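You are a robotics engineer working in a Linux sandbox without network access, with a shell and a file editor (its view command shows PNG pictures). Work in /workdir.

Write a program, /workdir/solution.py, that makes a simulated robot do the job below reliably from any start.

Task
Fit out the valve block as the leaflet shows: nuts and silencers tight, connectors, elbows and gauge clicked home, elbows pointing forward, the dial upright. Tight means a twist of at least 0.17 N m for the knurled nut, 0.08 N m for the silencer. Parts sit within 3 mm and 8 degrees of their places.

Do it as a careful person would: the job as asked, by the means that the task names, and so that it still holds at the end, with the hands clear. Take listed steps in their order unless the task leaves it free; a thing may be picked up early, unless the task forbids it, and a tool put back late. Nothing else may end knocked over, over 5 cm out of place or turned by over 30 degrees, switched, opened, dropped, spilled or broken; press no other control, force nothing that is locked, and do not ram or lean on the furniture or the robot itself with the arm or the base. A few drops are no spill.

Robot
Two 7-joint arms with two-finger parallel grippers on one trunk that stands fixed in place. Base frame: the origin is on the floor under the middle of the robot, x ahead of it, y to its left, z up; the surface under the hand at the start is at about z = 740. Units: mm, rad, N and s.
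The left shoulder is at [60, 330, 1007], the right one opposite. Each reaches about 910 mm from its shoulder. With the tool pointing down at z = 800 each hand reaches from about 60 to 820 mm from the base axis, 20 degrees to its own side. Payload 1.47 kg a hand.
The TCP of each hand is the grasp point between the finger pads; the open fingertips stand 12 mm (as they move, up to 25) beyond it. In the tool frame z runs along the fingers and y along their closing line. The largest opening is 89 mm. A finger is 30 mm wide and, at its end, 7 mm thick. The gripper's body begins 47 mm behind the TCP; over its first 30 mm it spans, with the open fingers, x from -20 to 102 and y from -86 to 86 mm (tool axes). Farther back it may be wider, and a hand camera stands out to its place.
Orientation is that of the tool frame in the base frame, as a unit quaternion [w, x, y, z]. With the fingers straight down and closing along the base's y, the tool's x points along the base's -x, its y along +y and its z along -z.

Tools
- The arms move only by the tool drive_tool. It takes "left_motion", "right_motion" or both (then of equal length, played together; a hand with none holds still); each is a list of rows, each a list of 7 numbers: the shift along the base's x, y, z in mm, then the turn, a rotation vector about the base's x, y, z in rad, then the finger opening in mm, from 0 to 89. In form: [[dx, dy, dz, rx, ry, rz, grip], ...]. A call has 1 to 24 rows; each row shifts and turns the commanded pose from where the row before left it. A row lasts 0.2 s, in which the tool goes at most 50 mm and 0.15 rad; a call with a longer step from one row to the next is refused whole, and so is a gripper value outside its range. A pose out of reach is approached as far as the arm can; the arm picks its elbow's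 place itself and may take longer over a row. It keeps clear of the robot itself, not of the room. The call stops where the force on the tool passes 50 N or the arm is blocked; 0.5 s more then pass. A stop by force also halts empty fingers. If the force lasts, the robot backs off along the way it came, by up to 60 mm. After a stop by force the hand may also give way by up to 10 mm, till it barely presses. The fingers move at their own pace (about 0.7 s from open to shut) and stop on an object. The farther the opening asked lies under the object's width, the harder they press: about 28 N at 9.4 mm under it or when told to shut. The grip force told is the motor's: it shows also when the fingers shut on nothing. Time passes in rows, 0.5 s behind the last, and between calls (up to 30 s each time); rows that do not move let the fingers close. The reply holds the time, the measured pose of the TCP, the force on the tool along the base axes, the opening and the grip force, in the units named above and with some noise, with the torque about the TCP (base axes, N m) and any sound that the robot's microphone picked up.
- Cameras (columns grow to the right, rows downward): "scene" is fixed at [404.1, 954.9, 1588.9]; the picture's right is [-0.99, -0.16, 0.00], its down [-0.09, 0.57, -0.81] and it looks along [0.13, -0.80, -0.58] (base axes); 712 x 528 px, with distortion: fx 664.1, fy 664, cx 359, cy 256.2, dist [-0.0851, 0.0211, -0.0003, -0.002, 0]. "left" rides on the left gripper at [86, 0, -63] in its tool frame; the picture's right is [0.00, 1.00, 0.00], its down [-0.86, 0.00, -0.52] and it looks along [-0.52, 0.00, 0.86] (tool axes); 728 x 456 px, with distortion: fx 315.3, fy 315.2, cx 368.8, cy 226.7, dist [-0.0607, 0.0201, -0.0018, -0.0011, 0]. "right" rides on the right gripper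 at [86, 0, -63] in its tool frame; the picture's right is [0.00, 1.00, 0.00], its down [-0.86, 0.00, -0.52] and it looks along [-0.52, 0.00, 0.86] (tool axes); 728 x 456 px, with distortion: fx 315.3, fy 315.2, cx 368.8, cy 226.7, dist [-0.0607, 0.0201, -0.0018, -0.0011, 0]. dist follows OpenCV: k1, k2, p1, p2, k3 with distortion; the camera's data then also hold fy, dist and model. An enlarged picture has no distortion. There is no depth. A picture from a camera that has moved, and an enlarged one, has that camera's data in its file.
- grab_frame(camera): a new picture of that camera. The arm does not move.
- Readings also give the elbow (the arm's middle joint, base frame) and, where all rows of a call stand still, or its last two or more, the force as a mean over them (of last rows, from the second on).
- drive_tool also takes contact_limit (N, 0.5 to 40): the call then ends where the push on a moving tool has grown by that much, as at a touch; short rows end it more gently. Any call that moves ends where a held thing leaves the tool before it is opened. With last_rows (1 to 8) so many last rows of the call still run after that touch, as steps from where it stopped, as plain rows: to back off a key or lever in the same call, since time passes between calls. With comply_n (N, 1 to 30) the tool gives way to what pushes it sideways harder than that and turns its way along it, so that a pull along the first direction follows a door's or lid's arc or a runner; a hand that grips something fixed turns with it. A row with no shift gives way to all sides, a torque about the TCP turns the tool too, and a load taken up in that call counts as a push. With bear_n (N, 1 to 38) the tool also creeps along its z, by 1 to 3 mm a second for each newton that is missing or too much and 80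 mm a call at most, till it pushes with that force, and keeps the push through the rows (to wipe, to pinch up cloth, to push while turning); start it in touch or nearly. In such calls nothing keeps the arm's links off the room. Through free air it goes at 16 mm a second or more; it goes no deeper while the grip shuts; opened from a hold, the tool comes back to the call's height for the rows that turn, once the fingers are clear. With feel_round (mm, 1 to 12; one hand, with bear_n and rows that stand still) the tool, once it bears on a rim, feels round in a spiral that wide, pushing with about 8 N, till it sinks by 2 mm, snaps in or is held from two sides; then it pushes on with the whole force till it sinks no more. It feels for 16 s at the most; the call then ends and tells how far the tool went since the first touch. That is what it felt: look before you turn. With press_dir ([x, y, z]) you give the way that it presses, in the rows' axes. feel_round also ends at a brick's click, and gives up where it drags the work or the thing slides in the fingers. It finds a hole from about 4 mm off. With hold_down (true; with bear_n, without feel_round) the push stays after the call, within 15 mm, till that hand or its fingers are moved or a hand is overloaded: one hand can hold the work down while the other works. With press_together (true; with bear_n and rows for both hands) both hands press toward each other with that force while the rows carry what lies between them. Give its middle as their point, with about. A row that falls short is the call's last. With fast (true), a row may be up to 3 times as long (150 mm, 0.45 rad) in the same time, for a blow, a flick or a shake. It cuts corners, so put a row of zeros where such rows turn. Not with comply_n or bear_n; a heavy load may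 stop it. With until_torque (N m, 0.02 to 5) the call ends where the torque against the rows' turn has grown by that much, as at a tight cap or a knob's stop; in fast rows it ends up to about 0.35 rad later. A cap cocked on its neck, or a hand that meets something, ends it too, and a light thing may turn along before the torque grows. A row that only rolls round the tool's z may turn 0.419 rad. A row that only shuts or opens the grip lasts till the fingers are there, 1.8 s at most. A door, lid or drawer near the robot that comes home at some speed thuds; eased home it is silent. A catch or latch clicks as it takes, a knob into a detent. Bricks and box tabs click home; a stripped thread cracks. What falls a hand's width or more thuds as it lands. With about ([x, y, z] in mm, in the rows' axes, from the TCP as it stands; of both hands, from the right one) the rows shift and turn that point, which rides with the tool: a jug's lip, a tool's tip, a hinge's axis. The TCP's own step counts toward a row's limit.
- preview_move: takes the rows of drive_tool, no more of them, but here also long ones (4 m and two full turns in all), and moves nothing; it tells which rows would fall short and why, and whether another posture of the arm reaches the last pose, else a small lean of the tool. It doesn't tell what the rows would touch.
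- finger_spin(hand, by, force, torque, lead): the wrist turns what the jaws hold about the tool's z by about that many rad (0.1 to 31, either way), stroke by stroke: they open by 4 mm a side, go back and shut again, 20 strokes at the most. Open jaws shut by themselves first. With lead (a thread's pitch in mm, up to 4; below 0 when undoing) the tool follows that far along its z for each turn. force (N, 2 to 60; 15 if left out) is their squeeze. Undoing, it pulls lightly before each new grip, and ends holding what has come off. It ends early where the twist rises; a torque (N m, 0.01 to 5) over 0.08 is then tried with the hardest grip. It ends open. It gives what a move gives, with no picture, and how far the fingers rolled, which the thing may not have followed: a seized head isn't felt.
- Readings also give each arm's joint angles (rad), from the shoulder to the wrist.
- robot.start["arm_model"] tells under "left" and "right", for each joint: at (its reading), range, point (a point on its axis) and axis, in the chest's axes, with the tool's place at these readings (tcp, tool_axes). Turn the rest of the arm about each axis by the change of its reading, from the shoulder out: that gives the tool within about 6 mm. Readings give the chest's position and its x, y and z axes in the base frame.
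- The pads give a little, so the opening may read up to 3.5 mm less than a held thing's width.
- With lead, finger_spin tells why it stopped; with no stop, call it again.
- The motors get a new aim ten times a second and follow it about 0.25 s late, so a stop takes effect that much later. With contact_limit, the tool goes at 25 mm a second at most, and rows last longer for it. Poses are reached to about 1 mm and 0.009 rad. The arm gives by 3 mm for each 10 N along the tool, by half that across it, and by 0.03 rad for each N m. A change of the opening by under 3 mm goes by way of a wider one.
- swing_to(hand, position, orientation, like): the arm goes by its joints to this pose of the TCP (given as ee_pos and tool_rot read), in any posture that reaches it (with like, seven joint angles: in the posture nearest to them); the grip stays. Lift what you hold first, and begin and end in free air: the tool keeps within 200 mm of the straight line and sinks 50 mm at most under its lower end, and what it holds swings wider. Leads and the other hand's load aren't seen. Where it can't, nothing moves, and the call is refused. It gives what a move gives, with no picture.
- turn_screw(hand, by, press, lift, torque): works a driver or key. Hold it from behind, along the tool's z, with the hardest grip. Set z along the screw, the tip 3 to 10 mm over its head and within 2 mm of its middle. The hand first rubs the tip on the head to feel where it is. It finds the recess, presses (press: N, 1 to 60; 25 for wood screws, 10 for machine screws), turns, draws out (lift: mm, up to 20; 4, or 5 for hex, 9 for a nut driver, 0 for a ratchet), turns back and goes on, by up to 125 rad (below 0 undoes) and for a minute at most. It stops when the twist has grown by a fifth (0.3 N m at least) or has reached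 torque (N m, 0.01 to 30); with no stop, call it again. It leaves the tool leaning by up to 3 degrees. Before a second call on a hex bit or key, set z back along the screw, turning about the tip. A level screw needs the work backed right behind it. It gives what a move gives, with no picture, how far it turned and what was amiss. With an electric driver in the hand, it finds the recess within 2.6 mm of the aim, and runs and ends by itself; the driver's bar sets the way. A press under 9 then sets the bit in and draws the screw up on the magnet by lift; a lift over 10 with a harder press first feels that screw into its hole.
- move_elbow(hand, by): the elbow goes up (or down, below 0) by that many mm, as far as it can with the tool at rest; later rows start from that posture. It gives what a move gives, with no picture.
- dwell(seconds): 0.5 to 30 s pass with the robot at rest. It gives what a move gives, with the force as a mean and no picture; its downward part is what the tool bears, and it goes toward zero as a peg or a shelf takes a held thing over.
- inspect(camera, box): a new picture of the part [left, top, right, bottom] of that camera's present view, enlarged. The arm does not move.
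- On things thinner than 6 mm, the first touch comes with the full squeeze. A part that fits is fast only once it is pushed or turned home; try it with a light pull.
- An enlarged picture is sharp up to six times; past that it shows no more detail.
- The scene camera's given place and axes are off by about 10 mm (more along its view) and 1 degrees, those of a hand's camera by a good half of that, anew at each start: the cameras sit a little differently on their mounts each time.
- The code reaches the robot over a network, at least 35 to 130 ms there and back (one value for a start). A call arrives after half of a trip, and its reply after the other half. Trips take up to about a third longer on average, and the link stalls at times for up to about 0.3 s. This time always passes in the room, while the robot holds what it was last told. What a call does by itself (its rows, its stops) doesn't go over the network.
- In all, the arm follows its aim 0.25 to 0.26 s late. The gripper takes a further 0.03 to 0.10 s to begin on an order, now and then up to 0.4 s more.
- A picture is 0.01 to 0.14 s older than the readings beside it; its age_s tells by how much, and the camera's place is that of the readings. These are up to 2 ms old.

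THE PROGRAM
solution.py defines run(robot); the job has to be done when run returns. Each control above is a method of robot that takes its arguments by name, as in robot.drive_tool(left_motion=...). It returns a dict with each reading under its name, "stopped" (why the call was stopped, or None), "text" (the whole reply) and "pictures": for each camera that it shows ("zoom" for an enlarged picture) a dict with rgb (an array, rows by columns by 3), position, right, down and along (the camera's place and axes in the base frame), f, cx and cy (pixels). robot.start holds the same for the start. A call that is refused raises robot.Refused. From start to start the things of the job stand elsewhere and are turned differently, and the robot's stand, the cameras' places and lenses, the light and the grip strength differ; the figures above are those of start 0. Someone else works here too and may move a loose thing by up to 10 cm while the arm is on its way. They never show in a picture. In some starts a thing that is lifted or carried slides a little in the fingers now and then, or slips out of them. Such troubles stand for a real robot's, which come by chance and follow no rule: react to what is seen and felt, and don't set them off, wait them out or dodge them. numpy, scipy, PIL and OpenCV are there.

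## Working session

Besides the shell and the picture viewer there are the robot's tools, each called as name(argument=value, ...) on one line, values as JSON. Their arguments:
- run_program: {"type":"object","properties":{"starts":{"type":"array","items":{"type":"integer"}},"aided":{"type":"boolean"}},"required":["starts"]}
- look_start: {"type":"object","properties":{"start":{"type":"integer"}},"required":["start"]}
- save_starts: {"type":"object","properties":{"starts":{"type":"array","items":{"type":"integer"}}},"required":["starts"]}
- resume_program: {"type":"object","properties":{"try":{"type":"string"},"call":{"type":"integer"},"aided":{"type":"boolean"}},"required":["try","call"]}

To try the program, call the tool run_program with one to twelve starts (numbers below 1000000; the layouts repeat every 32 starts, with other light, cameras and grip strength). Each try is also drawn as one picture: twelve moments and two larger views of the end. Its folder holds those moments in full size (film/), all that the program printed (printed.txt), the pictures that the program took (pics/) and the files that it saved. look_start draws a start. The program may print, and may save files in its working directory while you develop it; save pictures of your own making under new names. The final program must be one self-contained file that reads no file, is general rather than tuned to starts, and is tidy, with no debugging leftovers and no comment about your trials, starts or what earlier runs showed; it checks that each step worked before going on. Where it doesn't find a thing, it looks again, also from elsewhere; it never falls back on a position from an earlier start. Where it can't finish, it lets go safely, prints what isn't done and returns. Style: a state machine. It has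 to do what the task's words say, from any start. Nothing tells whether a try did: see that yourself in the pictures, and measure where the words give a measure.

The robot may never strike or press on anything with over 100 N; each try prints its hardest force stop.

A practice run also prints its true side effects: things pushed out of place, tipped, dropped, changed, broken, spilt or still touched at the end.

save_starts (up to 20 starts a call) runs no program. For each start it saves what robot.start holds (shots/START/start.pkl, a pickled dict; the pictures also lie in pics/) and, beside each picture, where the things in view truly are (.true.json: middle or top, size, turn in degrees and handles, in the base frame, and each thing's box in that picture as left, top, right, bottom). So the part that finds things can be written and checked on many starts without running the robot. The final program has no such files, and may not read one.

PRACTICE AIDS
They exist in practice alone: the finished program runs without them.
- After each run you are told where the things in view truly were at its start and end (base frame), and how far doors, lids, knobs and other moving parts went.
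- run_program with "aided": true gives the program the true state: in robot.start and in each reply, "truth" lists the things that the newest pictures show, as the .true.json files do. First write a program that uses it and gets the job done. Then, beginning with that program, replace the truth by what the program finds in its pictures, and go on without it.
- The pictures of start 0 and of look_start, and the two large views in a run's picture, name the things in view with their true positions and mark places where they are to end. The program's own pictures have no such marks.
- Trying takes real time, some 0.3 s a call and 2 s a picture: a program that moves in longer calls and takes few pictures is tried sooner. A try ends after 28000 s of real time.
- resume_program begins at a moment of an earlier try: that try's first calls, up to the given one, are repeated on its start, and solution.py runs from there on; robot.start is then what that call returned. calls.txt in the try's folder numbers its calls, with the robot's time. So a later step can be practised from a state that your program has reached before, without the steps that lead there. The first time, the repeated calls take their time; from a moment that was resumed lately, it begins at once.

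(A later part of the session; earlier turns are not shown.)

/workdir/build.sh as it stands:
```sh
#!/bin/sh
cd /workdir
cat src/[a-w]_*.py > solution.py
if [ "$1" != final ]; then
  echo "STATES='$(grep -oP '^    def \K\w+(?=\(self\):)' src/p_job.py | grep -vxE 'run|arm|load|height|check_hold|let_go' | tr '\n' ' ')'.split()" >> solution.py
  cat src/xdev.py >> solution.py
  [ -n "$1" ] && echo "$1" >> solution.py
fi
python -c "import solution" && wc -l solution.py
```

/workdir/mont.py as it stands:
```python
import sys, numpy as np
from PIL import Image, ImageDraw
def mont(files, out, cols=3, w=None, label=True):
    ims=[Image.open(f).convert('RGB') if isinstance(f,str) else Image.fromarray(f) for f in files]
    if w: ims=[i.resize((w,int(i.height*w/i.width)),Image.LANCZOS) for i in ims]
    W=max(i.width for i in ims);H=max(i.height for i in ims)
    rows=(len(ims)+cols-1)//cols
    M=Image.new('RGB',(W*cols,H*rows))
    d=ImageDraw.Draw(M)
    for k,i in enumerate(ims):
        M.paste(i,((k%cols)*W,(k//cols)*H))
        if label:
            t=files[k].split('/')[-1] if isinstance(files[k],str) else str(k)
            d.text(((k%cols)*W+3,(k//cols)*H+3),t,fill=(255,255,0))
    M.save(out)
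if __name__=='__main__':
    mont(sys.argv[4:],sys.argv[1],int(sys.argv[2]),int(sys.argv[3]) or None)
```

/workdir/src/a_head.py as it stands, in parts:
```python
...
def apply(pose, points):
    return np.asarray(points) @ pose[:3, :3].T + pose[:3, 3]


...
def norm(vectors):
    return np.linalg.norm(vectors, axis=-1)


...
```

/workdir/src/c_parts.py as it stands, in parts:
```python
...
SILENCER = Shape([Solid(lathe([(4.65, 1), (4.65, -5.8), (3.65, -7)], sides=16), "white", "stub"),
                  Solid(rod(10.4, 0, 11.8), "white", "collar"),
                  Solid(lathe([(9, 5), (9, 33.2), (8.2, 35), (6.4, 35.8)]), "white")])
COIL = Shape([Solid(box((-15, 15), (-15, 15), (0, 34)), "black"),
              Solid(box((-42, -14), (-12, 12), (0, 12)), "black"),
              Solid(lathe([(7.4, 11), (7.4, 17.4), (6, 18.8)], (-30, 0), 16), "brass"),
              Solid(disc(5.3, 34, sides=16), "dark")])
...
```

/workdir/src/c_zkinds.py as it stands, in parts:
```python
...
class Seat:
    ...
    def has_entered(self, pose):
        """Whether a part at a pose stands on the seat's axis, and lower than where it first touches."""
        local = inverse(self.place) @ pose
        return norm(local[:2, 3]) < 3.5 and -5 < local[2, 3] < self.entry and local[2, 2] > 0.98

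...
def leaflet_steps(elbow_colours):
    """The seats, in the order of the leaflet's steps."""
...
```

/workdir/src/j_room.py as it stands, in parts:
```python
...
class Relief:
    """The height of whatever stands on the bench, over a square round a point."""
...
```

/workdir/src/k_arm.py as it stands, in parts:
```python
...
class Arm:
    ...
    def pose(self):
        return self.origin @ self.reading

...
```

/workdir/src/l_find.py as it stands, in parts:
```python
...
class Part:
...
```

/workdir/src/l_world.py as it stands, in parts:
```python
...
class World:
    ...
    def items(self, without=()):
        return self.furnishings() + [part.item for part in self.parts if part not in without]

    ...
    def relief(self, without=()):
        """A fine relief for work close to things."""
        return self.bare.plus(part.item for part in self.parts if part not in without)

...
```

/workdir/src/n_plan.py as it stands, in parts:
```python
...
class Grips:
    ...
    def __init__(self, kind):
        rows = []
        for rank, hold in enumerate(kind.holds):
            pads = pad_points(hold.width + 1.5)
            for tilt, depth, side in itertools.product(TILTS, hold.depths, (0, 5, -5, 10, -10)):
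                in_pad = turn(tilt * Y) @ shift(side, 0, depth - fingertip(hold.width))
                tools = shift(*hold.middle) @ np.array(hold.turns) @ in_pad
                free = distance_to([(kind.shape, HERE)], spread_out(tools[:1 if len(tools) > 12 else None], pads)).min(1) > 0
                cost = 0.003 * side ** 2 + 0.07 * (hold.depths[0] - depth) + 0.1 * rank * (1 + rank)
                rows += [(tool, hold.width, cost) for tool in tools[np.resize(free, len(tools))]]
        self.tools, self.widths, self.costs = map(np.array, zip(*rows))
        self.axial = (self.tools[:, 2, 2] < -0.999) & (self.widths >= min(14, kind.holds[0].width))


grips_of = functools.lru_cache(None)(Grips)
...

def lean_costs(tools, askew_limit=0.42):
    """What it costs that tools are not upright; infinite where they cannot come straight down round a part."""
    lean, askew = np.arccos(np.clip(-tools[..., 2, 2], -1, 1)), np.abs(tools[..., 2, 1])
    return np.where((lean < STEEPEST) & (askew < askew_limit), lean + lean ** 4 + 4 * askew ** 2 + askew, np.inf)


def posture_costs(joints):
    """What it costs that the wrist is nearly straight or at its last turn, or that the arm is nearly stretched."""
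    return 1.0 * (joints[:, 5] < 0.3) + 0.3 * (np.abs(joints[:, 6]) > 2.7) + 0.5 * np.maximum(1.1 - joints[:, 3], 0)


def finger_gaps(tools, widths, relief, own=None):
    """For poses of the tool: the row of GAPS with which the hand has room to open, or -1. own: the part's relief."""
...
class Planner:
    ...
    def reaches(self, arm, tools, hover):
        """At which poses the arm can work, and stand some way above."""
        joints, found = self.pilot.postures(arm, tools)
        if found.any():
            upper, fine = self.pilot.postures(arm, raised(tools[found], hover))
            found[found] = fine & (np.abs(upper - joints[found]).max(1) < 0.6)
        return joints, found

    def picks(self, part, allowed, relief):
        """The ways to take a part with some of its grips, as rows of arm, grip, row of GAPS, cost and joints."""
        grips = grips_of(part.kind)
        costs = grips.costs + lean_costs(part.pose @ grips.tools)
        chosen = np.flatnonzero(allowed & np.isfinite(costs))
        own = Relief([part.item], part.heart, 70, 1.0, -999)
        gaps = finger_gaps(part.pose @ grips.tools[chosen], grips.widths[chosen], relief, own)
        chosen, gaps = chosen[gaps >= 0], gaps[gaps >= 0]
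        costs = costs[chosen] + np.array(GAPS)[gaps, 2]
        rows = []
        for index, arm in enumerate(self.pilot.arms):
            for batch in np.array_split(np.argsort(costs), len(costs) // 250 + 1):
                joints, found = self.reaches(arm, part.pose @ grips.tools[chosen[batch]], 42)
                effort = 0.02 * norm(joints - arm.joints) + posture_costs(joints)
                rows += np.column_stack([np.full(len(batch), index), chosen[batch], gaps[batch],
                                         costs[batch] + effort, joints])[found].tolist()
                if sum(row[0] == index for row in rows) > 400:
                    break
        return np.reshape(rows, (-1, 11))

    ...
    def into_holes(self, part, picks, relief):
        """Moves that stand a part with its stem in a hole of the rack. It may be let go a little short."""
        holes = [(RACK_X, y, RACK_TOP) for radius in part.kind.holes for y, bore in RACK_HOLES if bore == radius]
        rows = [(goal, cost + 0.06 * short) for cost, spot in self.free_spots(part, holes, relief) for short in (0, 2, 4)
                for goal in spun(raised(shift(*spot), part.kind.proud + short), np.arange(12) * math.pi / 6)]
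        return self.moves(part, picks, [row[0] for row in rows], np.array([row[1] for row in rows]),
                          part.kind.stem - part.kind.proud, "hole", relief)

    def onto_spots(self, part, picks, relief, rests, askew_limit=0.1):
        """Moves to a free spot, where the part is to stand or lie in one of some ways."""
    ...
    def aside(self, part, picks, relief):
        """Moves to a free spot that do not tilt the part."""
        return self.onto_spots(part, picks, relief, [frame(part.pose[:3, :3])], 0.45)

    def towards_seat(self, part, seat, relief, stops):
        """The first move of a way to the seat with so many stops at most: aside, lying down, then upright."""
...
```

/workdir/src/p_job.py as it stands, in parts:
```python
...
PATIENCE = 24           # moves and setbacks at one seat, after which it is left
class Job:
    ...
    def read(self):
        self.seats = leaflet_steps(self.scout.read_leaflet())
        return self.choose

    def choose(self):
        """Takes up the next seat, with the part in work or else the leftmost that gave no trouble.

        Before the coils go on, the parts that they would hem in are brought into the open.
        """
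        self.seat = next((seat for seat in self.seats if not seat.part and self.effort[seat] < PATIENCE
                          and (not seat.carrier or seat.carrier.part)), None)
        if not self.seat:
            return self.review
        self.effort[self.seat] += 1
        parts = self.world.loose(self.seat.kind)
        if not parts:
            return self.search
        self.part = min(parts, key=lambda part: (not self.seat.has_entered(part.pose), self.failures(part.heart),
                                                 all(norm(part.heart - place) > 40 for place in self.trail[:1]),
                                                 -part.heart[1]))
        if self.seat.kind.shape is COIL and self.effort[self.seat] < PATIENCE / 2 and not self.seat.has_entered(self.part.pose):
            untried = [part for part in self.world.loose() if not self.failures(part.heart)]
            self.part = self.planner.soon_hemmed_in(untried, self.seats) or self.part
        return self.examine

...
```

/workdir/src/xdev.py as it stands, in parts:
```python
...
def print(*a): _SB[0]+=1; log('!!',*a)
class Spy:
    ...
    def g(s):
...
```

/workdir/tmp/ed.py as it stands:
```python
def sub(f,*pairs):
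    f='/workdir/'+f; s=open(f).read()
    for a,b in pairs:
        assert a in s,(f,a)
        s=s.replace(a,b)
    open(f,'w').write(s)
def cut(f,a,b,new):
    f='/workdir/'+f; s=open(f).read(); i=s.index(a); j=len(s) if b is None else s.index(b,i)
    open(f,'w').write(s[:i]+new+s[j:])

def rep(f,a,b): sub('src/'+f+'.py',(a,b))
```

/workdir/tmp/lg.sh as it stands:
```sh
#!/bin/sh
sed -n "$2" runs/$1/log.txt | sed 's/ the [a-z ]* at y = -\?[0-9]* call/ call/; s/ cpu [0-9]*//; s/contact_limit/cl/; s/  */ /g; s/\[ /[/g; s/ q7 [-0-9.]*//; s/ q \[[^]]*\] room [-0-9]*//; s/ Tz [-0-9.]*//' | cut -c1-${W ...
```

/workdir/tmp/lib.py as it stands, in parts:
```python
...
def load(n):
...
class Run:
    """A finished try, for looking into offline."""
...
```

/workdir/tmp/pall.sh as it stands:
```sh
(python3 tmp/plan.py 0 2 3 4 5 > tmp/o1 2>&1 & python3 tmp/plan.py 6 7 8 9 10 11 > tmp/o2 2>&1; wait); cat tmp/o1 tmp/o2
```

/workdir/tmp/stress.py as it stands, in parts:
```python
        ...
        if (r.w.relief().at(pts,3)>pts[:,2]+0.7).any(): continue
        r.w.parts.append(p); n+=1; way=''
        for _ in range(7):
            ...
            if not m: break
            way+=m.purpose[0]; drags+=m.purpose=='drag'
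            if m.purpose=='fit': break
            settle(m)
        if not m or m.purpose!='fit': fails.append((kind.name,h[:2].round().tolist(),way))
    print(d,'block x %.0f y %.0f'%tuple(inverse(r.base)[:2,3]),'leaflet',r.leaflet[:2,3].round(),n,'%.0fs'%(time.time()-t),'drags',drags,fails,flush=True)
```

```bash
cd /workdir && python3 - <<'E'
s=open('tmp/stress.py').read()
s=s.replace("way+=m.purpose[0];","way+=m.purpose[0]+str(apply(m.goal,kind.heart)[:2].round().astype(int))+(str(len(r.pl.picks(p,True,r.w.relief(without=[p]))))); ")
s=s.replace("fails.append((kind.name,h[:2].round().tolist(),way))","fails.append((kind.name,k,h[:2].round().tolist(),R[:3,:3].round(1).tolist(),way)); pickle.dump((k,p0),open('/tmp/fail%d.pkl'%len(fails),'wb'))")
s=s.replace("r.w.parts.append(p); n+=1;","r.w.parts.append(p); p0=p.pose; n+=1;")
open('tmp/stress.py','w').write(s)
E
python3 tmp/stress.py 100 021_start3 | sed 's/), (/\n/g'
```

```text
021_start3 block x 670 y -90 leaflet [182. -30.] 100 210s drags 27 [('nut', np.int64(7), [68.0, 117.0], [[1.0, 0.1, 0.0], [-0.1, 1.0, 0.0], [0.0, 0.0, 1.0]], ''
'red elbow', np.int64(17), [95.0, -103.0], [[-0.5, -0.9, 0.0], [-0.9, 0.5, 0.0], [-0.0, 0.0, -1.0]], 'd[  81 -117]175d[  76 -136]231d[  76 -156]209d[  76 -136]294d[  76 -156]209d[  76 -136]294d[  76 -156]209'
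'red elbow', np.int64(17), [87.0, -34.0], [[-0.3, 0.9, 0.0], [0.9, 0.3, -0.0], [-0.0, 0.0, -1.0]], 'd[ 77 -52]33d[ 77 -72]22d[ 77 -92]42d[  77 -112]69d[  77 -132]124d[  77 -152]215g[-150  -67]295'
'blue elbow', np.int64(16), [142.0, -43.0], [[-0.5, 0.9, 0.0], [0.9, 0.5, -0.0], [-0.0, 0.0, -1.0]], 'd[ 86 -99]65d[  81 -118]156d[  81 -138]208d[  75 -158]264d[  81 -138]303d[  75 -158]264d[  81 -138]303')]
```

```bash
cd /workdir && cat > tmp/t9.py <<'E'
exec(open('tmp/lib.py').read())
r=Run('021_start3'); k,pose=pickle.load(open('/tmp/fail2.pkl','rb')); seats=leaflet_steps(['blue','red','blue','red']); r.w.parts=[]
for q in seats[:k]: q.part=Part(q.kind,q.pose,seat=q); r.w.parts.append(q.part)
seat=seats[k]; p=Part(seat.kind,pose); rel=r.w.relief(); pl=r.pl
picks=pl.picks(p,True,rel); print(len(picks))
for name,ms in (('hole',pl.into_holes(p,picks,rel)),('lie',pl.onto_spots(p,picks,rel,p.kind.sides)),('aside',pl.aside(p,picks,rel))):
    for m in itertools.islice(ms,4):
        q=Part(p.kind,m.goal); print(name,q.heart,m.goal[2,:3],m.width,[bool(pl.towards_seat(q,seat,rel,l)) for l in range(3)])
        if name=='aside':
            pk=pl.picks(q,True,rel); print(len(pk),collections.Counter(grips_of(p.kind).widths[pk[:,1].astype(int)]))
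            for m2 in itertools.islice(pl.onto_spots(q,pk,rel,p.kind.sides),4):
                q2=Part(p.kind,m2.goal); print('   ',q2.heart,m2.goal[2,:3],m2.width,[bool(pl.towards_seat(q2,seat,rel,l)) for l in range(3)])
E
python3 tmp/t9.py
```

```text
175
aside [-150.     22.      0.04] [-0.  0. -1.] 26.6 [False, False, False]
1058 Counter({np.float64(6.0): 840, np.float64(14.0): 162, np.float64(26.6): 56})
aside [-150.    -22.      0.04] [-0.  0. -1.] 26.6 [False, False, False]
1067 Counter({np.float64(6.0): 828, np.float64(14.0): 172, np.float64(26.6): 67})
aside [-150.     67.      0.04] [-0.  0. -1.] 26.6 [False, False, False]
1071 Counter({np.float64(6.0): 837, np.float64(14.0): 164, np.float64(26.6): 70})
aside [-150.    -67.      0.04] [-0.  0. -1.] 26.6 [False, False, False]
988 Counter({np.float64(6.0): 764, np.float64(14.0): 160, np.float64(26.6): 64})
```

```bash
cd /workdir && cat > tmp/t9.py <<'E'
exec(open('tmp/lib.py').read())
r=Run('021_start3'); k,pose=pickle.load(open('/tmp/fail2.pkl','rb')); seats=leaflet_steps(['blue','red','blue','red']); r.w.parts=[]
for q in seats[:k]: q.part=Part(q.kind,q.pose,seat=q); r.w.parts.append(q.part)
seat=seats[k]; p=Part(seat.kind,pose); rel=r.w.relief(); pl=r.pl; g=grips_of(p.kind)
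picks=pl.picks(p,True,rel); m=next(pl.aside(p,picks,rel)); q=Part(p.kind,m.goal)
pk=pl.picks(q,True,rel); T=q.pose@g.tools[pk[:,1].astype(int)]; lean=np.degrees(np.arccos(-T[:,2,2])).round(); W=g.widths[pk[:,1].astype(int)]
print(sorted(collections.Counter(zip(W.tolist(),lean.tolist())).items()))
c=g.costs+lean_costs(q.pose@g.tools); ch=np.flatnonzero(np.isfinite(c)); print(len(ch)); T=q.pose@g.tools[ch]
own=Relief([q.item],q.heart,70,1.0,-999); gaps=finger_gaps(T,g.widths[ch],rel,own); lean=np.degrees(np.arccos(-T[:,2,2])).round()
print(sorted(collections.Counter(zip(g.widths[ch][gaps>=0].tolist(),lean[gaps>=0].tolist())).items()))
E
python3 tmp/t9.py
```

```text
[((6.0, 0.0), 220), ((6.0, 15.0), 450), ((6.0, 30.0), 170), ((14.0, 0.0), 60), ((14.0, 15.0), 56), ((14.0, 30.0), 32), ((14.0, 45.0), 14), ((26.6, 0.0), 30), ((26.6, 15.0), 21), ((26.6, 30.0), 5)]
1244
[((6.0, 0.0), 120), ((6.0, 15.0), 240), ((6.0, 30.0), 208), ((6.0, 45.0), 42), ((6.0, 60.0), 30), ((12.5, 0.0), 4), ((12.5, 15.0), 4), ((14.0, 0.0), 30), ((14.0, 15.0), 28), ((14.0, 30.0), 16), ((14.0, 45.0), 12), ((14.0, 60.0), 6), ((26.6, 0.0), 20), ((26.6, 15.0), 12), ((26.6, 30.0), 3)]
```

```bash
cd /workdir && cat > tmp/e1.py <<'E'
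exec(open('/workdir/tmp/ed.py').read())
cut('src/n_plan.py','        rows = []\n        for index, arm in enumerate(self.pilot.arms):\n            for batch','        return np.reshape(rows, (-1, 11))','''        leans = np.round(lean_of(part.pose @ grips.tools[chosen]) / math.radians(15))
        rows = []
        for (index, arm), lean in itertools.product(enumerate(self.pilot.arms), np.unique(leans)):
            order, enough = np.argsort(costs), len(rows) + 130
            for batch in np.array_split(order[leans[order] == lean], (leans == lean).sum() // 200 + 1):
                joints, found = self.reaches(arm, part.pose @ grips.tools[chosen[batch]], 42)
                effort = 0.02 * norm(joints - arm.joints) + posture_costs(joints)
                rows += np.column_stack([np.full(len(batch), index), chosen[batch], gaps[batch],
                                         costs[batch] + effort, joints])[found].tolist()
                if len(rows) > enough:
                    break
''')
rep('n_plan','''def lean_costs(''','''def lean_of(tools):
    return np.arccos(np.clip(-tools[..., 2, 2], -1, 1))


def lean_costs(''')
rep('n_plan','lean, askew = np.arccos(np.clip(-tools[..., 2, 2], -1, 1)), np.abs','lean, askew = lean_of(tools), np.abs')
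E
python3 tmp/e1.py; (python3 tmp/stress.py 100 021_start12 > tmp/o1 2>&1 & python3 tmp/stress.py 100 021_start3 > tmp/o2 2>&1; wait); cat tmp/o1 tmp/o2; sh tmp/pall.sh
```

```text
021_start12 block x 671 y -139 leaflet [175. -18.] 100 182s drags 3 [('nut', np.int64(7), [68.0, 117.0], [[1.0, 0.1, 0.0], [-0.1, 1.0, 0.0], [0.0, 0.0, 1.0]], '')]
021_start3 block x 670 y -90 leaflet [182. -30.] 100 192s drags 7 [('nut', np.int64(7), [68.0, 117.0], [[1.0, 0.1, 0.0], [-0.1, 1.0, 0.0], [0.0, 0.0, 1.0]], '')]
0 32 29s  s:Lh15/15Rf s:LhRf c:LgRf c:Rf c:Rf c:Rg15/15Rf n:Rf n:Rf n:Rg15/15Rf n:Rg15/15Rf c:Rf[4] c:Rg15/15Rf c:Rf c:Rg30/30Rf b:Rh45/45Rf r:Lh45/45Rf b:Lg(w34.7)20/0[2.5]Lh45/45Rf r:Rh45/45Rf g:Rf
2 27 19s  s:Rf s:Rh15/15Rf c:Lf c:Lf c:Rf c:Rf n:Rf n:Rf n:Lf n:Rf c:Rf c:Rf c:Rf c:Rf b:Lh45/45Lf r:Lg(w34.7)Lh45/45Lf b:Rh45/45Rf r:Rd(w0)29/29[0][80.  0.]Rg30/30Lh45/45Rf g:Rf
3 32 24s  s:Lf s:Rf c:LgRf c:LgRf c:Rg15/15Rf c:Rf n:Rf n:Rf n:Rg15/15Rf n:Rf c:Rg15/15Rf c:Rf c:Rf c:Rg15/15Rf b:Lh45/45Lf r:RgLh45/45Rf b:Rg(w34.7)12/12[4]Rg(w34.7)12/15Rh45/45Rf r:Rf g:Rh15/15Rf
4 31 23s  s:Rf s:Rf c:LgRf c:LgRf c:Rf c:Rf n:Rf n:Rf n:Rf n:Rf c:Rf c:Rf c:Rg15/15Rf c:Rg15/15Rf b:Rg(w34.7)Rh45/45Rf r:Rg(w34.7)15/15[4]Rh45/45Rf b:Rg[4]Rh45/45Rf r:RgRh45/45Rf g:Rf
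5 33 28s  s:Lf s:LhRf c:Lf c:Lf c:Rf c:Rf n:Rf n:Rf n:Rg30/30Rf n:Rg30/30Rf c:Rf c:Lf c:Rf c:Rg30/30Rf b:Rd(w0)[0][-53.  14.]RgRh45/45Lf r:Lg(w34.7)Rh45/45Lf b:RgRh45/45Lf r:LgLh45/45Rf g:Rh15/15Rf
6 27 25s  s:Rf s:Rf c:Lf c:Lf c:Rf c:Rf n:Rf n:Rf n:Rf n:Rg15/15Rf c:Rf c:Rf c:Rf c:Rg15/15Rf b:Lh30/60Lf r:Lh45/45Rf b:Rg(w34.7)Rh45/45Rf r:RgRh45/45Rf g:Lf52/0
7 31 21s  s:Rf s:Rf c:Rf c:Rf c:Rf c:Rf n:Rf n:Rf n:Rf n:Rg15/15Rf c:Rf c:Rf c:Rg15/15Rf c:Rg15/15Rf b:Rg(w6)Rg(w6)30/60Rh45/45Rf r:Rg15/15Rh45/45Rf b:Rg(w34.7)Rh45/45Rf r:Rg16/30Rh45/45Rf g:Rf
8 24 13s  s:Lf s:Rf c:Rf c:Rf c:Rf[4] c:Rf n:Rf n:Rf n:Rf n:Rf c:Rf c:Rf c:Rf c:Rg15/15Rf b:Rh45/45Rf r:Lh50/45Rf b:Lh45/45Rf r:Rh45/45Rf g:Rf
9 27 21s  s:Lf s:Rf c:Lf c:Lf c:Rf c:Rf n:Rf n:Rf n:Rf n:Rf c:Rf c:Rf c:Rf c:Rg30/30Rf b:Lg10/0Rh45/45Rf r:Lh45/45[4]Lf b:Lh45/45Lf r:Lg(w6)30/60Lh45/45Rf g:Rh15/15Rf
10 33 27s  s:Lf47/0 s:Rf c:Lg15/15Lf c:Lf c:Rf c:Lg15/15Rf n:Rf n:Rf n:Rf n:Rg15/15Rf c:Rg15/15Rf c:Rf c:Rf c:Rg15/15Rf b:Rd(w0)14/14[0][55.  0.]Lg(w34.7)[4]Lh45/45Lf r:Lg(w34.7)Rh45/45Lf b:Lh45/45Rf r:Rg(w34.7)Lh45/45Rf g:Rh15/15Rf
11 26 20s  s:Lf s:Rf c:Lf c:Lf c:Lf c:Rf n:Rf n:Rf n:Rf n:Rg30/30Rf c:Rf c:Rf c:Lf c:Rf b:Rg(w34.7)Rh45/45Rf r:Lh45/45Lf b:Rg(w6)Rh45/45Lf r:Rh45/45Rf g:Rf
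```

```bash
cd /workdir && python3 - <<'E'
exec(open('/workdir/tmp/ed.py').read())
rep('p_job','''        if self.seat.kind.shape is COIL and self.effort[self.seat] < PATIENCE / 2 and not self.seat.has_entered(self.part.pose):
''','''        early = self.seat.kind.shape in (SILENCER, COIL) and self.effort[self.seat] < PATIENCE / 2
        if early and not self.seat.has_entered(self.part.pose):
''')
rep('p_job','Before the coils go on, the parts that they would hem in','Till the coils are on, the parts that they would hem in')
E
./build.sh "_MAXC=135"
```

```text
2538 solution.py
```

run_program(starts=[12])

```text
start 12: the program ran to its end; ended at 300 s after 135 calls; force stops 0; side effects: none; picture: runs/022_start12/film.png
truly, at the start (base frame, mm): solenoid coil middle [522.0, 138.0, 761.0], turned -129.0 degrees; solenoid coil middle [437.0, -21.0, 757.0], turned -68.0 degrees; solenoid coil middle [588.0, -16.0, 757.0], turned 26.0 degrees; solenoid coil middle [771.0, -204.0, 757.0], turned 8.0 degrees; knurled nut middle [603.0, -374.0, 750.0], turned -50.0 degrees; coil connector middle [780.0, -345.0, 754.0], turned -114.0 degrees; blue elbow middle [743.0, -68.0, 747.0], turned -58.0 degrees; knurled nut middle [650.0, -450.0, 750.0], turned -135.0 degrees; coil connector middle [577.0, -126.0, 754.0], turned -131.0 degrees; red elbow middle [482.0, -133.0, 747.0], turned -163.0 degrees; knurled nut middle [871.0, -416.0, 746.0], turned -51.0 degrees; coil connector middle [645.0, -385.0, 758.0], turned -81.0 degrees; blue elbow middle [540.0, -323.0, 747.0], turned -90.0 degrees; knurled nut middle [604.0, -196.0, 746.0], turned 95.0 degrees; coil connector middle [802.0, -265.0, 754.0], turned 62.0 degrees; red elbow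 middle [600.0, -280.0, 747.0], turned 95.0 degrees
truly, at the end (base frame, mm): solenoid coil middle [522.0, 138.0, 761.0], turned -129.0 degrees; solenoid coil middle [437.0, -21.0, 757.0], turned -68.0 degrees; solenoid coil middle [588.0, -16.0, 757.0], turned 26.0 degrees; solenoid coil middle [771.0, -204.0, 757.0], turned 8.0 degrees; knurled nut middle [603.0, -374.0, 750.0], turned -50.0 degrees; coil connector middle [780.0, -345.0, 754.0], turned -114.0 degrees; blue elbow middle [524.0, -66.0, 767.0], turned -58.0 degrees; knurled nut middle [650.0, -450.0, 750.0], turned -135.0 degrees; coil connector middle [577.0, -126.0, 754.0], turned -131.0 degrees; red elbow middle [482.0, -133.0, 747.0], turned -163.0 degrees; knurled nut middle [871.0, -416.0, 746.0], turned -51.0 degrees; coil connector middle [645.0, -385.0, 758.0], turned -81.0 degrees; blue elbow middle [540.0, -323.0, 747.0], turned -90.0 degrees; knurled nut middle [585.0, -248.0, 746.0], turned 95.0 degrees; coil connector middle [802.0, -265.0, 754.0], turned 62.0 degrees; red elbow middle [588.0, -293.0, 747.0], turned 90.0 degrees
note(self.robot.swing_to(hand=self.hand, position=told[:3, 3].tolist(),
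                        ~~~~~~~~~~~~~~~~~~~^^^^^^^^^^^^^^^^^^^^^^^^^^^^^^^^^^^^^^^^^^^^^^^
                                            orientation=[w, x, y, z], like=joints.tolist()))
                                            ^^^^^^^^^^^^^^^^^^^^^^^^^^^^^^^^^^^^^^^^^^^^^^^
  File "solution.py", line 2490, in f
    if _N[0]>_MAXC or _SB[0]>_MAXSB or time.time()-_T0>_LIMIT: raise RuntimeError('dev limit')
                                                               ^^^^^^^^^^^^^^^^^^^^^^^^^^^^^^^
RuntimeError: dev limit

t 300 cpu 41 calls 136 effort {'silencer130': 5} left ['silencer at y = -130', 'coil at y = 81', 'coil at y = 27', 'coil at y = -27', 'coil at y = -81', 'nut at y = 81', 'nut at y = 27', 'nut at y = -27', 'nut at y = -81', 'connector at y = 81', 'connector at y = 27', 'connector at y = -27', 'connector at y = -81', 'blue elbow at y = 81', 'red elbow at y = 27', 'blue elbow at y = -27', 'red elbow at y = -81', 'gauge at y = 130']
```

```bash
cd /workdir && sed -n '46,200p' runs/022_start12/log.txt | sed 's/ F \[[^]]*\]//; s/ cpu [0-9]*//; s/  */ /g; s/ Tz [-0-9.]*//; s/ the silencer at y = 130//' | cut -c1-170
```

```text
 44 swing r t76 [ 46.8 -132.7 163.9] w 88.90 q [ 0. 0.7 0.1 1.1 -0.1 1.3 -2.9] room 113 
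 pic 45 r eye [ -40. -118. 226.] at [ 187. -153. 2.]
parts [('coil', [-85.0, 129.0, -16.0], 1.57), ('coil', [-226.0, 121.0, -16.0], 1.51), ('coil', [100.0, -58.0, -16.0], 1.31), ('coil', [-143.0, 273.0, -12.0], 1.23), ('gau
colours ['blue elbow', 'red elbow', 'blue elbow', 'red elbow']
# choose None call 45
# examine call 45
 46 swing r t80 [-71.1 -51.3 68.3] w 88.90 q [ 0.2 0.4 0. 1.9 -0. 0.9 -2.2] room 117 
 pic 47 r eye [-140. 4. 131.] at [-66. -56. -23.]
 fit nut 1 0.92 0.60 [-0.45 0.06 -0.11] [-0. 0. 2.25]
 part [-65.97 -55.7 -22.97] tilt 0 True 0.59 0.92 move right ground 24.50 (6.0, 6.0) lean [0. 0.] tool [-1.29 4.83 27.9 ] goal [-149.96 22. -10. ]
# approach call 47
 48 drive r t82 [-71. -51.3 68.4] w 36.90 q [ 0.2 0.4 0. 1.9 -0. 0.9 -2.2] room 117 
 49 swing r t86 [-71.1 -56.2 66.1] w 36.90 q [ 0.3 0.4 -0. 1.9 0. 0.8 0.2] room 121 
 50 swing r t87 [-70.4 -55.8 31. ] w 36.90 q [ 0.3 0.5 -0. 1.9 0. 0.8 0.2] room 125 
 pic 51 r eye [ 18. -55. 93.] at [-66. -56. -23.]
 fit nut 1 0.23 0.26 [ 0.23 -0.21 -0.02] [-0. -0. 0.13]
!!: the part does not lie as it did
# recover call 51
 52 drive r {'contact_limit': 15} t88 [-70.5 -55.9 31.2] w 36.90 q [ 0.3 0.5 -0. 1.9 0. 0.8 0.2] room 124 
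 53 swing r t89 [-70.7 -56.5 72.4] w 36.90 q [ 0.3 0.4 -0. 1.9 0. 0.9 0.2] room 120 
# choose call 53
# examine call 53
 54 drive r t92 [-70.4 -56.3 72.2] w 88.60 q [ 0.3 0.4 -0. 1.9 0. 0.9 0.2] room 120 
 55 swing r t93 [ -54.7 -137.4 67.7] w 88.60 q [0.1 0.4 0. 1.8 0. 0.9 0.2] room 92 
 pic 56 r eye [ 32. -152. 130.] at [ -62. -136. -23.]
 57 swing r t96 [ -60.9 -129.7 67.8] w 88.60 q [ 0.1 0.4 0. 1.9 -0. 0.8 -1.3] room 91 
 pic 58 r eye [-47. -43. 130.] at [ -62. -136. -23.]
 fit red elbow 1 0.96 0.62 [-0.69 -0.11 -0.11] [0. 0.01 0.25]
 fit nut 2 0.82 0.60 [-1.43 -0.12 -2.16] [ 0. 0.01 -3.34]
 fit nut 2 0.96 0.44 [-0.56 0.09 -0.91] [-0.37 1.54 1.27]
 fit nut 2 0.85 0.29 [-0.04 0.45 -0.73] [-0.93 3.22 -0.1 ]
 fit nut 2 0.81 0.27 [-1.36 -1.14 -2.53] [ 3.89 -3.42 -0.52]
 part [ -62.74 -136.14 -23.51] tilt 90 True 0.87 0.96 move right drag 0 (0, 0) lean [0. 0.] tool [-2.21 31.26 7.96] goal [ -88.87 -148.17 -23.51]
# approach call 58
 59 drive r t100 [ -60.8 -129.6 68. ] w 0.00 q [ 0.1 0.4 0. 1.9 -0. 0.8 -1.3] room 91 
 60 swing r t104 [ -66.4 -136.4 76.5] w 0.00 q [ 0.1 0.4 -0. 1.9 0. 0.9 1.7] room 94 
 61 swing r t105 [ -66. -136.2 31.2] w 0.00 q [ 0.1 0.5 -0. 1.9 0. 0.8 1.7] room 97 
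 pic 62 r eye [ -67. -224. 94.] at [ -63. -136. -24.]
 fit red elbow 1 0.92 0.56 [-0.59 -0.19 -0.15] [-0. -0. -0.08]
 63 swing r t106 [ -66.5 -137.1 31.5] w 0.00 q [ 0.1 0.5 -0. 1.9 0. 0.8 1.7] room 97 
 64 swing r t106 [ -66.5 -137. 31.5] w 0.00 q [ 0.1 0.5 -0. 1.9 0. 0.8 1.7] room 97 
 65 swing r t107 [ -67.3 -136. 30.4] w 0.00 q [ 0.1 0.5 -0. 1.9 0. 0.7 1.7] room 97 
# drag call 65
 66 drive r {'contact_limit': 2} t111 [ -68.1 -136.1 7.7] w 0.00 q [ 0.1 0.5 -0. 1.9 0. 0.7 1.7] room 98 STOP row 14: 
 67 drive r {'bear_n': 4} t112 [ -78.8 -148.5 7.6] w 0.00 q [ 0.1 0.5 -0. 2. 0. 0.7 1.6] room 94 
 68 drive r {'contact_limit': 15} t114 [ -80.5 -149.9 11.4] w 0.00 q [ 0.1 0.5 -0. 2. 0. 0.7 1.6] room 93 
 69 swing r t114 [ -80.5 -149.4 64.5] w 0.00 q [ 0.1 0.4 0. 2. -0. 0.8 1.6] room 87 
# choose call 69
# examine call 69
 70 drive r t118 [ -80.3 -149.9 64.1] w 88.60 q [ 0.1 0.4 0. 2. -0. 0.8 1.6] room 87 
 71 swing r t121 [ 51.7 42.5 102.6] w 88.60 q [ 0.3 1. -0. 0.8 0. 1.3 2.6] room 94 
 pic 72 r eye [ -4. -26. 165.] at [ 69. 64. -23.]
 73 swing r t123 [ 63.3 68.5 105.8] w 88.60 q [ 0.4 0.9 0. 1. -0.3 1.1 1.2] room 122 
 pic 74 r eye [116. 25. 189.] at [ 69. 64. -23.]
 fit blue elbow 2 0.93 0.57 [ 0.68 -0.15 0.29] [ 0. 0. -0.12]
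 part [ 69.31 64.11 -22.38] tilt 90 True 0.52 0.93 move right ground 6.00 (6.0, 6.0) lean [15. 15.] tool [ 0. 22.07 -12.44] goal [-138.72 71.59 -3. ]
# approach call 74
 75 drive r t126 [ 63.6 68. 105.8] w 17.50 q [ 0.4 0.9 0. 1. -0.3 1.1 1.2] room 122 
 76 swing r t129 [91.5 75.3 79.5] w 17.50 q [ 0.3 0.9 0. 1. 0.1 0.9 -0.3] room 158 
 77 swing r t130 [92.7 76.2 23. ] w 17.50 q [ 0.3 1. 0. 1.1 0.1 0.8 -0.3] room 130 
 pic 78 r eye [150. 112. 103.] at [ 69. 64. -22.]
 fit blue elbow 1 0.84 0.39 [ 0.05 1.16 -0.08] [-0. 0. -0.36]
 79 swing r t131 [91. 76.3 19.6] w 17.50 q [ 0.3 1. 0. 1.1 0.1 0.8 -0.3] room 127 
# grasp call 79
 80 drive r {'contact_limit': 5} t132 [92.6 76.3 -0.3] w 17.50 q [ 0.3 1.1 0. 1.1 0.1 0.8 -0.3] room 107 
 81 drive r t133 [92.1 76.2 -0.3] w 6.20 q [ 0.3 1.1 0. 1.1 0.1 0.8 -0.3] room 107 
# carry call 81
 82 drive r {'contact_limit': 15} t135 [92. 76.6 34.8] rel [219.72 -2.05 15.64] w 6.20 q [ 0.3 1. 0. 1.1 0.1 0.8 -0.2] room 142 
 83 drive r t140 [-112.4 82. 30.2] rel [15.37 3.26 11.02] w 6.20 q [ 0.5 0.4 0. 2.1 0. 0.4 -0.1] room 157 
 84 drive r t143 [-127.6 78.1 38.3] rel [ 0.18 -0.58 19.17] w 6.20 q [ 0.5 0.4 0. 2.2 0. 0.3 -0.1] room 158 
 85 swing r t144 [-127.4 78.4 37.5] rel [ 0.37 -0.28 18.37] w 6.20 q [ 0.5 0.4 0. 2.2 0. 0.3 -0.1] room 158 
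# set_down call 85
 86 drive r {'contact_limit': 3} t147 [-127.2 78.9 20.1] rel [0.63 0.2 0.97] w 6.20 q [ 0.5 0.4 0. 2.2 0. 0.3 -0.1] room 148 STOP row 11: 
# release call 86
 87 drive r t148 [-127.5 78.1 20.2] w 17.80 q [ 0.5 0.4 0. 2.2 0. 0.3 -0.1] room 147 
 88 drive r {'contact_limit': 15} t149 [-127.7 78.2 40.1] w 17.80 q [ 0.5 0.4 0. 2.2 0. 0.4 -0.1] room 157 
 89 swing r t150 [-127.8 77.8 68.9] w 17.80 q [ 0.5 0.3 0. 2.2 0. 0.4 -0.1] room 149 
# choose call 89
# examine call 89
 90 swing r t156 [-400.6 -219. 313.3] w 17.80 q [-0.1 -0.9 -0. 2.4 -0. 1.6 -2.4] room 71 
 91 swing l t159 [-92.7 186.7 83.5] w 88.70 q [ 0.5 0.5 0. 1.7 -0. 0.9 -2.8] room 121 
 pic 92 l eye [-174. 196. 150.] at [-86. 185. -7.]
 93 swing l t162 [-87. 177.8 83.9] w 88.70 q [ 0.5 0.5 -0. 1.6 0. 1. -1.2] room 158 
 pic 94 l eye [-97. 96. 150.] at [-86. 185. -7.]
 fit silencer 2 0.95 0.58 [ 0.38 -0.13 -0.46] [0.01 0.01 5.19]
 part [-85.72 184.85 -7.88] tilt 0 True 0.92 0.95 move right fit 18 (6.0, 6.0) lean [0. 0.] tool [ 0. 0. 39.] goal [ 28. 130. 0.]
# approach call 94
 95 drive r t164 [-400.4 -219.3 313.4] w 30.10 q [-0.1 -0.9 -0. 2.4 -0. 1.6 -2.4] room 70 
 96 swing l t167 [-398.8 541.3 313. ] w 88.70 q [-0.3 -0.9 -0. 2.4 -0. 1.6 -2.7] room 122 
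 97 swing r t170 [-85.3 185.7 71.4] w 30.10 q [ 0.6 0.7 0. 1.4 -0. 1. -1.7] room 159 
 98 swing r t170 [-85.5 184.7 43.9] w 30.10 q [ 0.6 0.8 0. 1.4 -0. 1. -1.7] room 159 
 pic 99 r eye [-143. 251. 106.] at [-86. 185. -8.]
 fit silencer 1 0.97 0.58 [ 0.17 0.31 -0.1 ] [-0.02 0. -0.31]
 100 swing r t171 [-85.2 184.5 43.9] w 30.10 q [ 0.6 0.8 0. 1.4 -0. 1. -1.7] room 159 
 101 swing r t172 [-85.3 184.5 43.9] w 30.10 q [ 0.6 0.8 0. 1.4 -0. 1. -1.7] room 159 
 102 swing r t173 [-85.7 186.2 43.9] w 30.10 q [ 0.6 0.8 0. 1.4 -0. 1. -1.6] room 159 
 103 swing r t174 [-85.2 184.5 44.9] w 30.10 q [ 0.6 0.8 0. 1.4 -0. 1. -1.7] room 159 
# grasp call 103
 104 drive r {'contact_limit': 5} t176 [-84.8 185.4 16.6] w 30.10 q [ 0.6 0.8 0. 1.4 -0. 0.9 -1.6] room 150 
 105 drive r t177 [-84.9 185.4 16.6] w 17.50 q [ 0.6 0.8 0. 1.4 -0. 0.9 -1.6] room 150 
# carry call 105
 106 drive r {'contact_limit': 15} t178 [-85.1 185.2 35.7] rel [-113.32 55.43 -4.23] w 17.50 q [ 0.6 0.8 0.1 1.4 -0. 1. -1.6] room 159 
 107 drive r t183 [ 27.9 129. 61.6] rel [-0.2 -0.7 21.68] w 17.50 q [ 0.5 1.1 0. 0.7 -0. 1.3 -1.6] room 159 
 108 swing r t183 [ 27.8 129.3 61.6] rel [-0.3 -0.4 21.68] w 17.50 q [ 0.5 1.1 0. 0.7 -0. 1.3 -1.6] room 159 
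# aim call 108
 pic 109 r eye [-16. 206. 124.] at [ 28. 130. 18.]
 fit silencer hand 0.97 0.39 [-0.41 -0.03 0.16] [-0.02 -0.27 0.06]
 fit silencer hand 0.98 0.42 [ 6.76 0.18 -6.77] [ 0. -12.42 -0. ]
 fit fixture 1 0.97 0.21 [ 0.28 0.13 -0.09] [-0.02 0.01 -0.01]
# lower call 109
 110 swing r t184 [ 28.9 129.9 50.1] rel [ 0.7 -0.36 10.11] w 17.50 q [ 0.5 1.1 0. 0.7 -0. 1.3 -1.6] room 159 
 111 swing r t185 [ 28.9 129.9 50. ] rel [ 0.69 -0.36 10.01] w 17.50 q [ 0.5 1.1 0. 0.7 -0. 1.3 -1.6] room 159 
 112 swing r t186 [ 28.9 129.9 50. ] rel [ 0.69 -0.36 10.01] w 17.50 q [ 0.5 1.1 0. 0.7 -0. 1.3 -1.6] room 159 
 113 swing r t187 [ 28. 130.6 50.1] rel [-0.24 0.27 10.11] w 17.50 q [ 0.5 1.1 0. 0.7 -0. 1.3 -1.6] room 159 
 114 drive r {'contact_limit': 4} t189 [ 28.5 129.5 43.7] rel [ 0.23 -0.83 3.71] w 17.50 q [ 0.5 1.1 0. 0.7 -0. 1.3 -1.6] room 157 STOP row 7: 
# screw call 114
 115 drive r {'bear_n': 5} t193 [ 28. 130. 43.3] rel [-0.26 -0.22 3.31] w 17.50 q [ 0.6 1.1 -0.3 0.8 0.3 1.3 0.8] room 141 
# tighten call 115
 116 drive r t194 [ 27.9 130.1 43. ] w 30.40 q [ 0.6 1.1 -0.3 0.8 0.3 1.3 0.8] room 141 
 117 swing r t195 [ 28.8 130.4 42.7] w 30.40 q [ 0.6 1.1 -0.3 0.7 0.3 1.3 0.8] room 141 
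 118 swing r t198 [ 29.1 130.1 42.8] w 30.80 q [ 0.6 1.1 -0.3 0.7 0.3 1.3 -1.2] room 157 
 119 swing r t199 [ 28.9 130.2 41.6] w 30.30 q [ 0.6 1.1 -0.3 0.7 0.3 1.3 -1.2] room 156 
 120 finge r {'by': 12, 'torque': 0.13} t238 [ 27.4 132. 40.1] w 26.20 q [ 0.6 1.2 -0.3 0.7 0.2 1.3 1.4] room 117 | fingers rolled: 12.008 / strokes: 5
 121 swing r t242 [ 27.8 132. 40.3] w 26.20 q [ 0.6 1.2 -0.2 0.7 0.2 1.3 -1.2] room 159 
 122 swing r t243 [ 28.6 129.9 41.7] w 26.20 q [ 0.5 1.1 -0. 0.7 0. 1.3 -1.2] room 155 
 123 finge r {'by': 12, 'torque': 0.13} t286 [ 28. 129.9 40.4] w 27.60 q [ 0.5 1.1 0. 0.8 -0. 1.2 0. ] room 154 STOP the twist at the wrist rose to the torque asked for |
# check call 123
 124 drive r {'contact_limit': 15} t288 [ 27.7 130.2 67.7] w 27.60 q [ 0.5 1.1 0. 0.7 -0. 1.3 0. ] room 159 
 125 swing r t288 [ 27.9 129.9 73. ] w 27.60 q [ 0.5 1.1 0. 0.7 -0. 1.3 0. ] room 159 
 126 drive r t290 [ 28.3 130. 73. ] w 89.00 q [ 0.5 1.1 0. 0.7 -0. 1.3 0. ] room 159 
 pic 127 r eye [107. 167. 136.] at [ 28. 130. 15.]
 fit silencer 1 0.90 0.46 [ 0. -0.11 -0.32] [ 0.02 0.01 -1.5 ]
# choose call 127
# examine the silencer at y = -130 call 127
 128 swing r t294 [-234. -191.4 83.6] w 89.00 q [ 0.1 -0.1 -0.1 2.5 -0. 0.7 -0.4] room 72 
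 pic 129 r eye [-152. -160. 146.] at [-240. -194. -7.]
 130 swing r t296 [-237.8 -200.9 83.8] w 89.00 q [-0. -0.1 0. 2.6 0. 0.7 1.2] room 76 
 pic 131 r eye [-207. -283. 146.] at [-240. -194. -7.]
 fit silencer 2 0.95 0.57 [ 0.15 0.19 -0.29] [0. 0.02 4.92]
 part [-240.26 -193.51 -7.41] tilt 0 True 0.85 0.95 move right fit 18 (6.0, 6.0) lean [0. 0.] tool [ 0. 0. 39.] goal [ 28. -130. 0.]
# approach the silencer at y = -130 call 131
 132 drive r t298 [-237.7 -200.8 83.8] w 29.60 q [-0. -0.1 0. 2.6 0. 0.7 1.2] room 76 
 133 swing r t300 [-240.1 -193.6 72.4] w 29.60 q [ 0. -0.1 -0. 2.6 -0. 0.7 0.6] room 75 
 134 swing r t300 [-240.1 -193.7 44.9] w 29.60 q [ 0. -0.1 -0. 2.6 -0. 0.6 0.6] room 75 
 pic 135 r eye [-169. -245. 107.] at [-240. -194. -7.]
 fit silencer 1 0.93 0.58 [-0.4 0.13 -0. ] [-0. 0. 0.43]
Traceback (most recent call last):
 File "solution.py", line 2535, in run
 try: j.run()
 ~~~~~^^
 File "solution.py", line 2154, in run
 state = state()
 File "solution.py", line 2507, in g
 _S[0]=name; r=f(s)
 ~^^^
```

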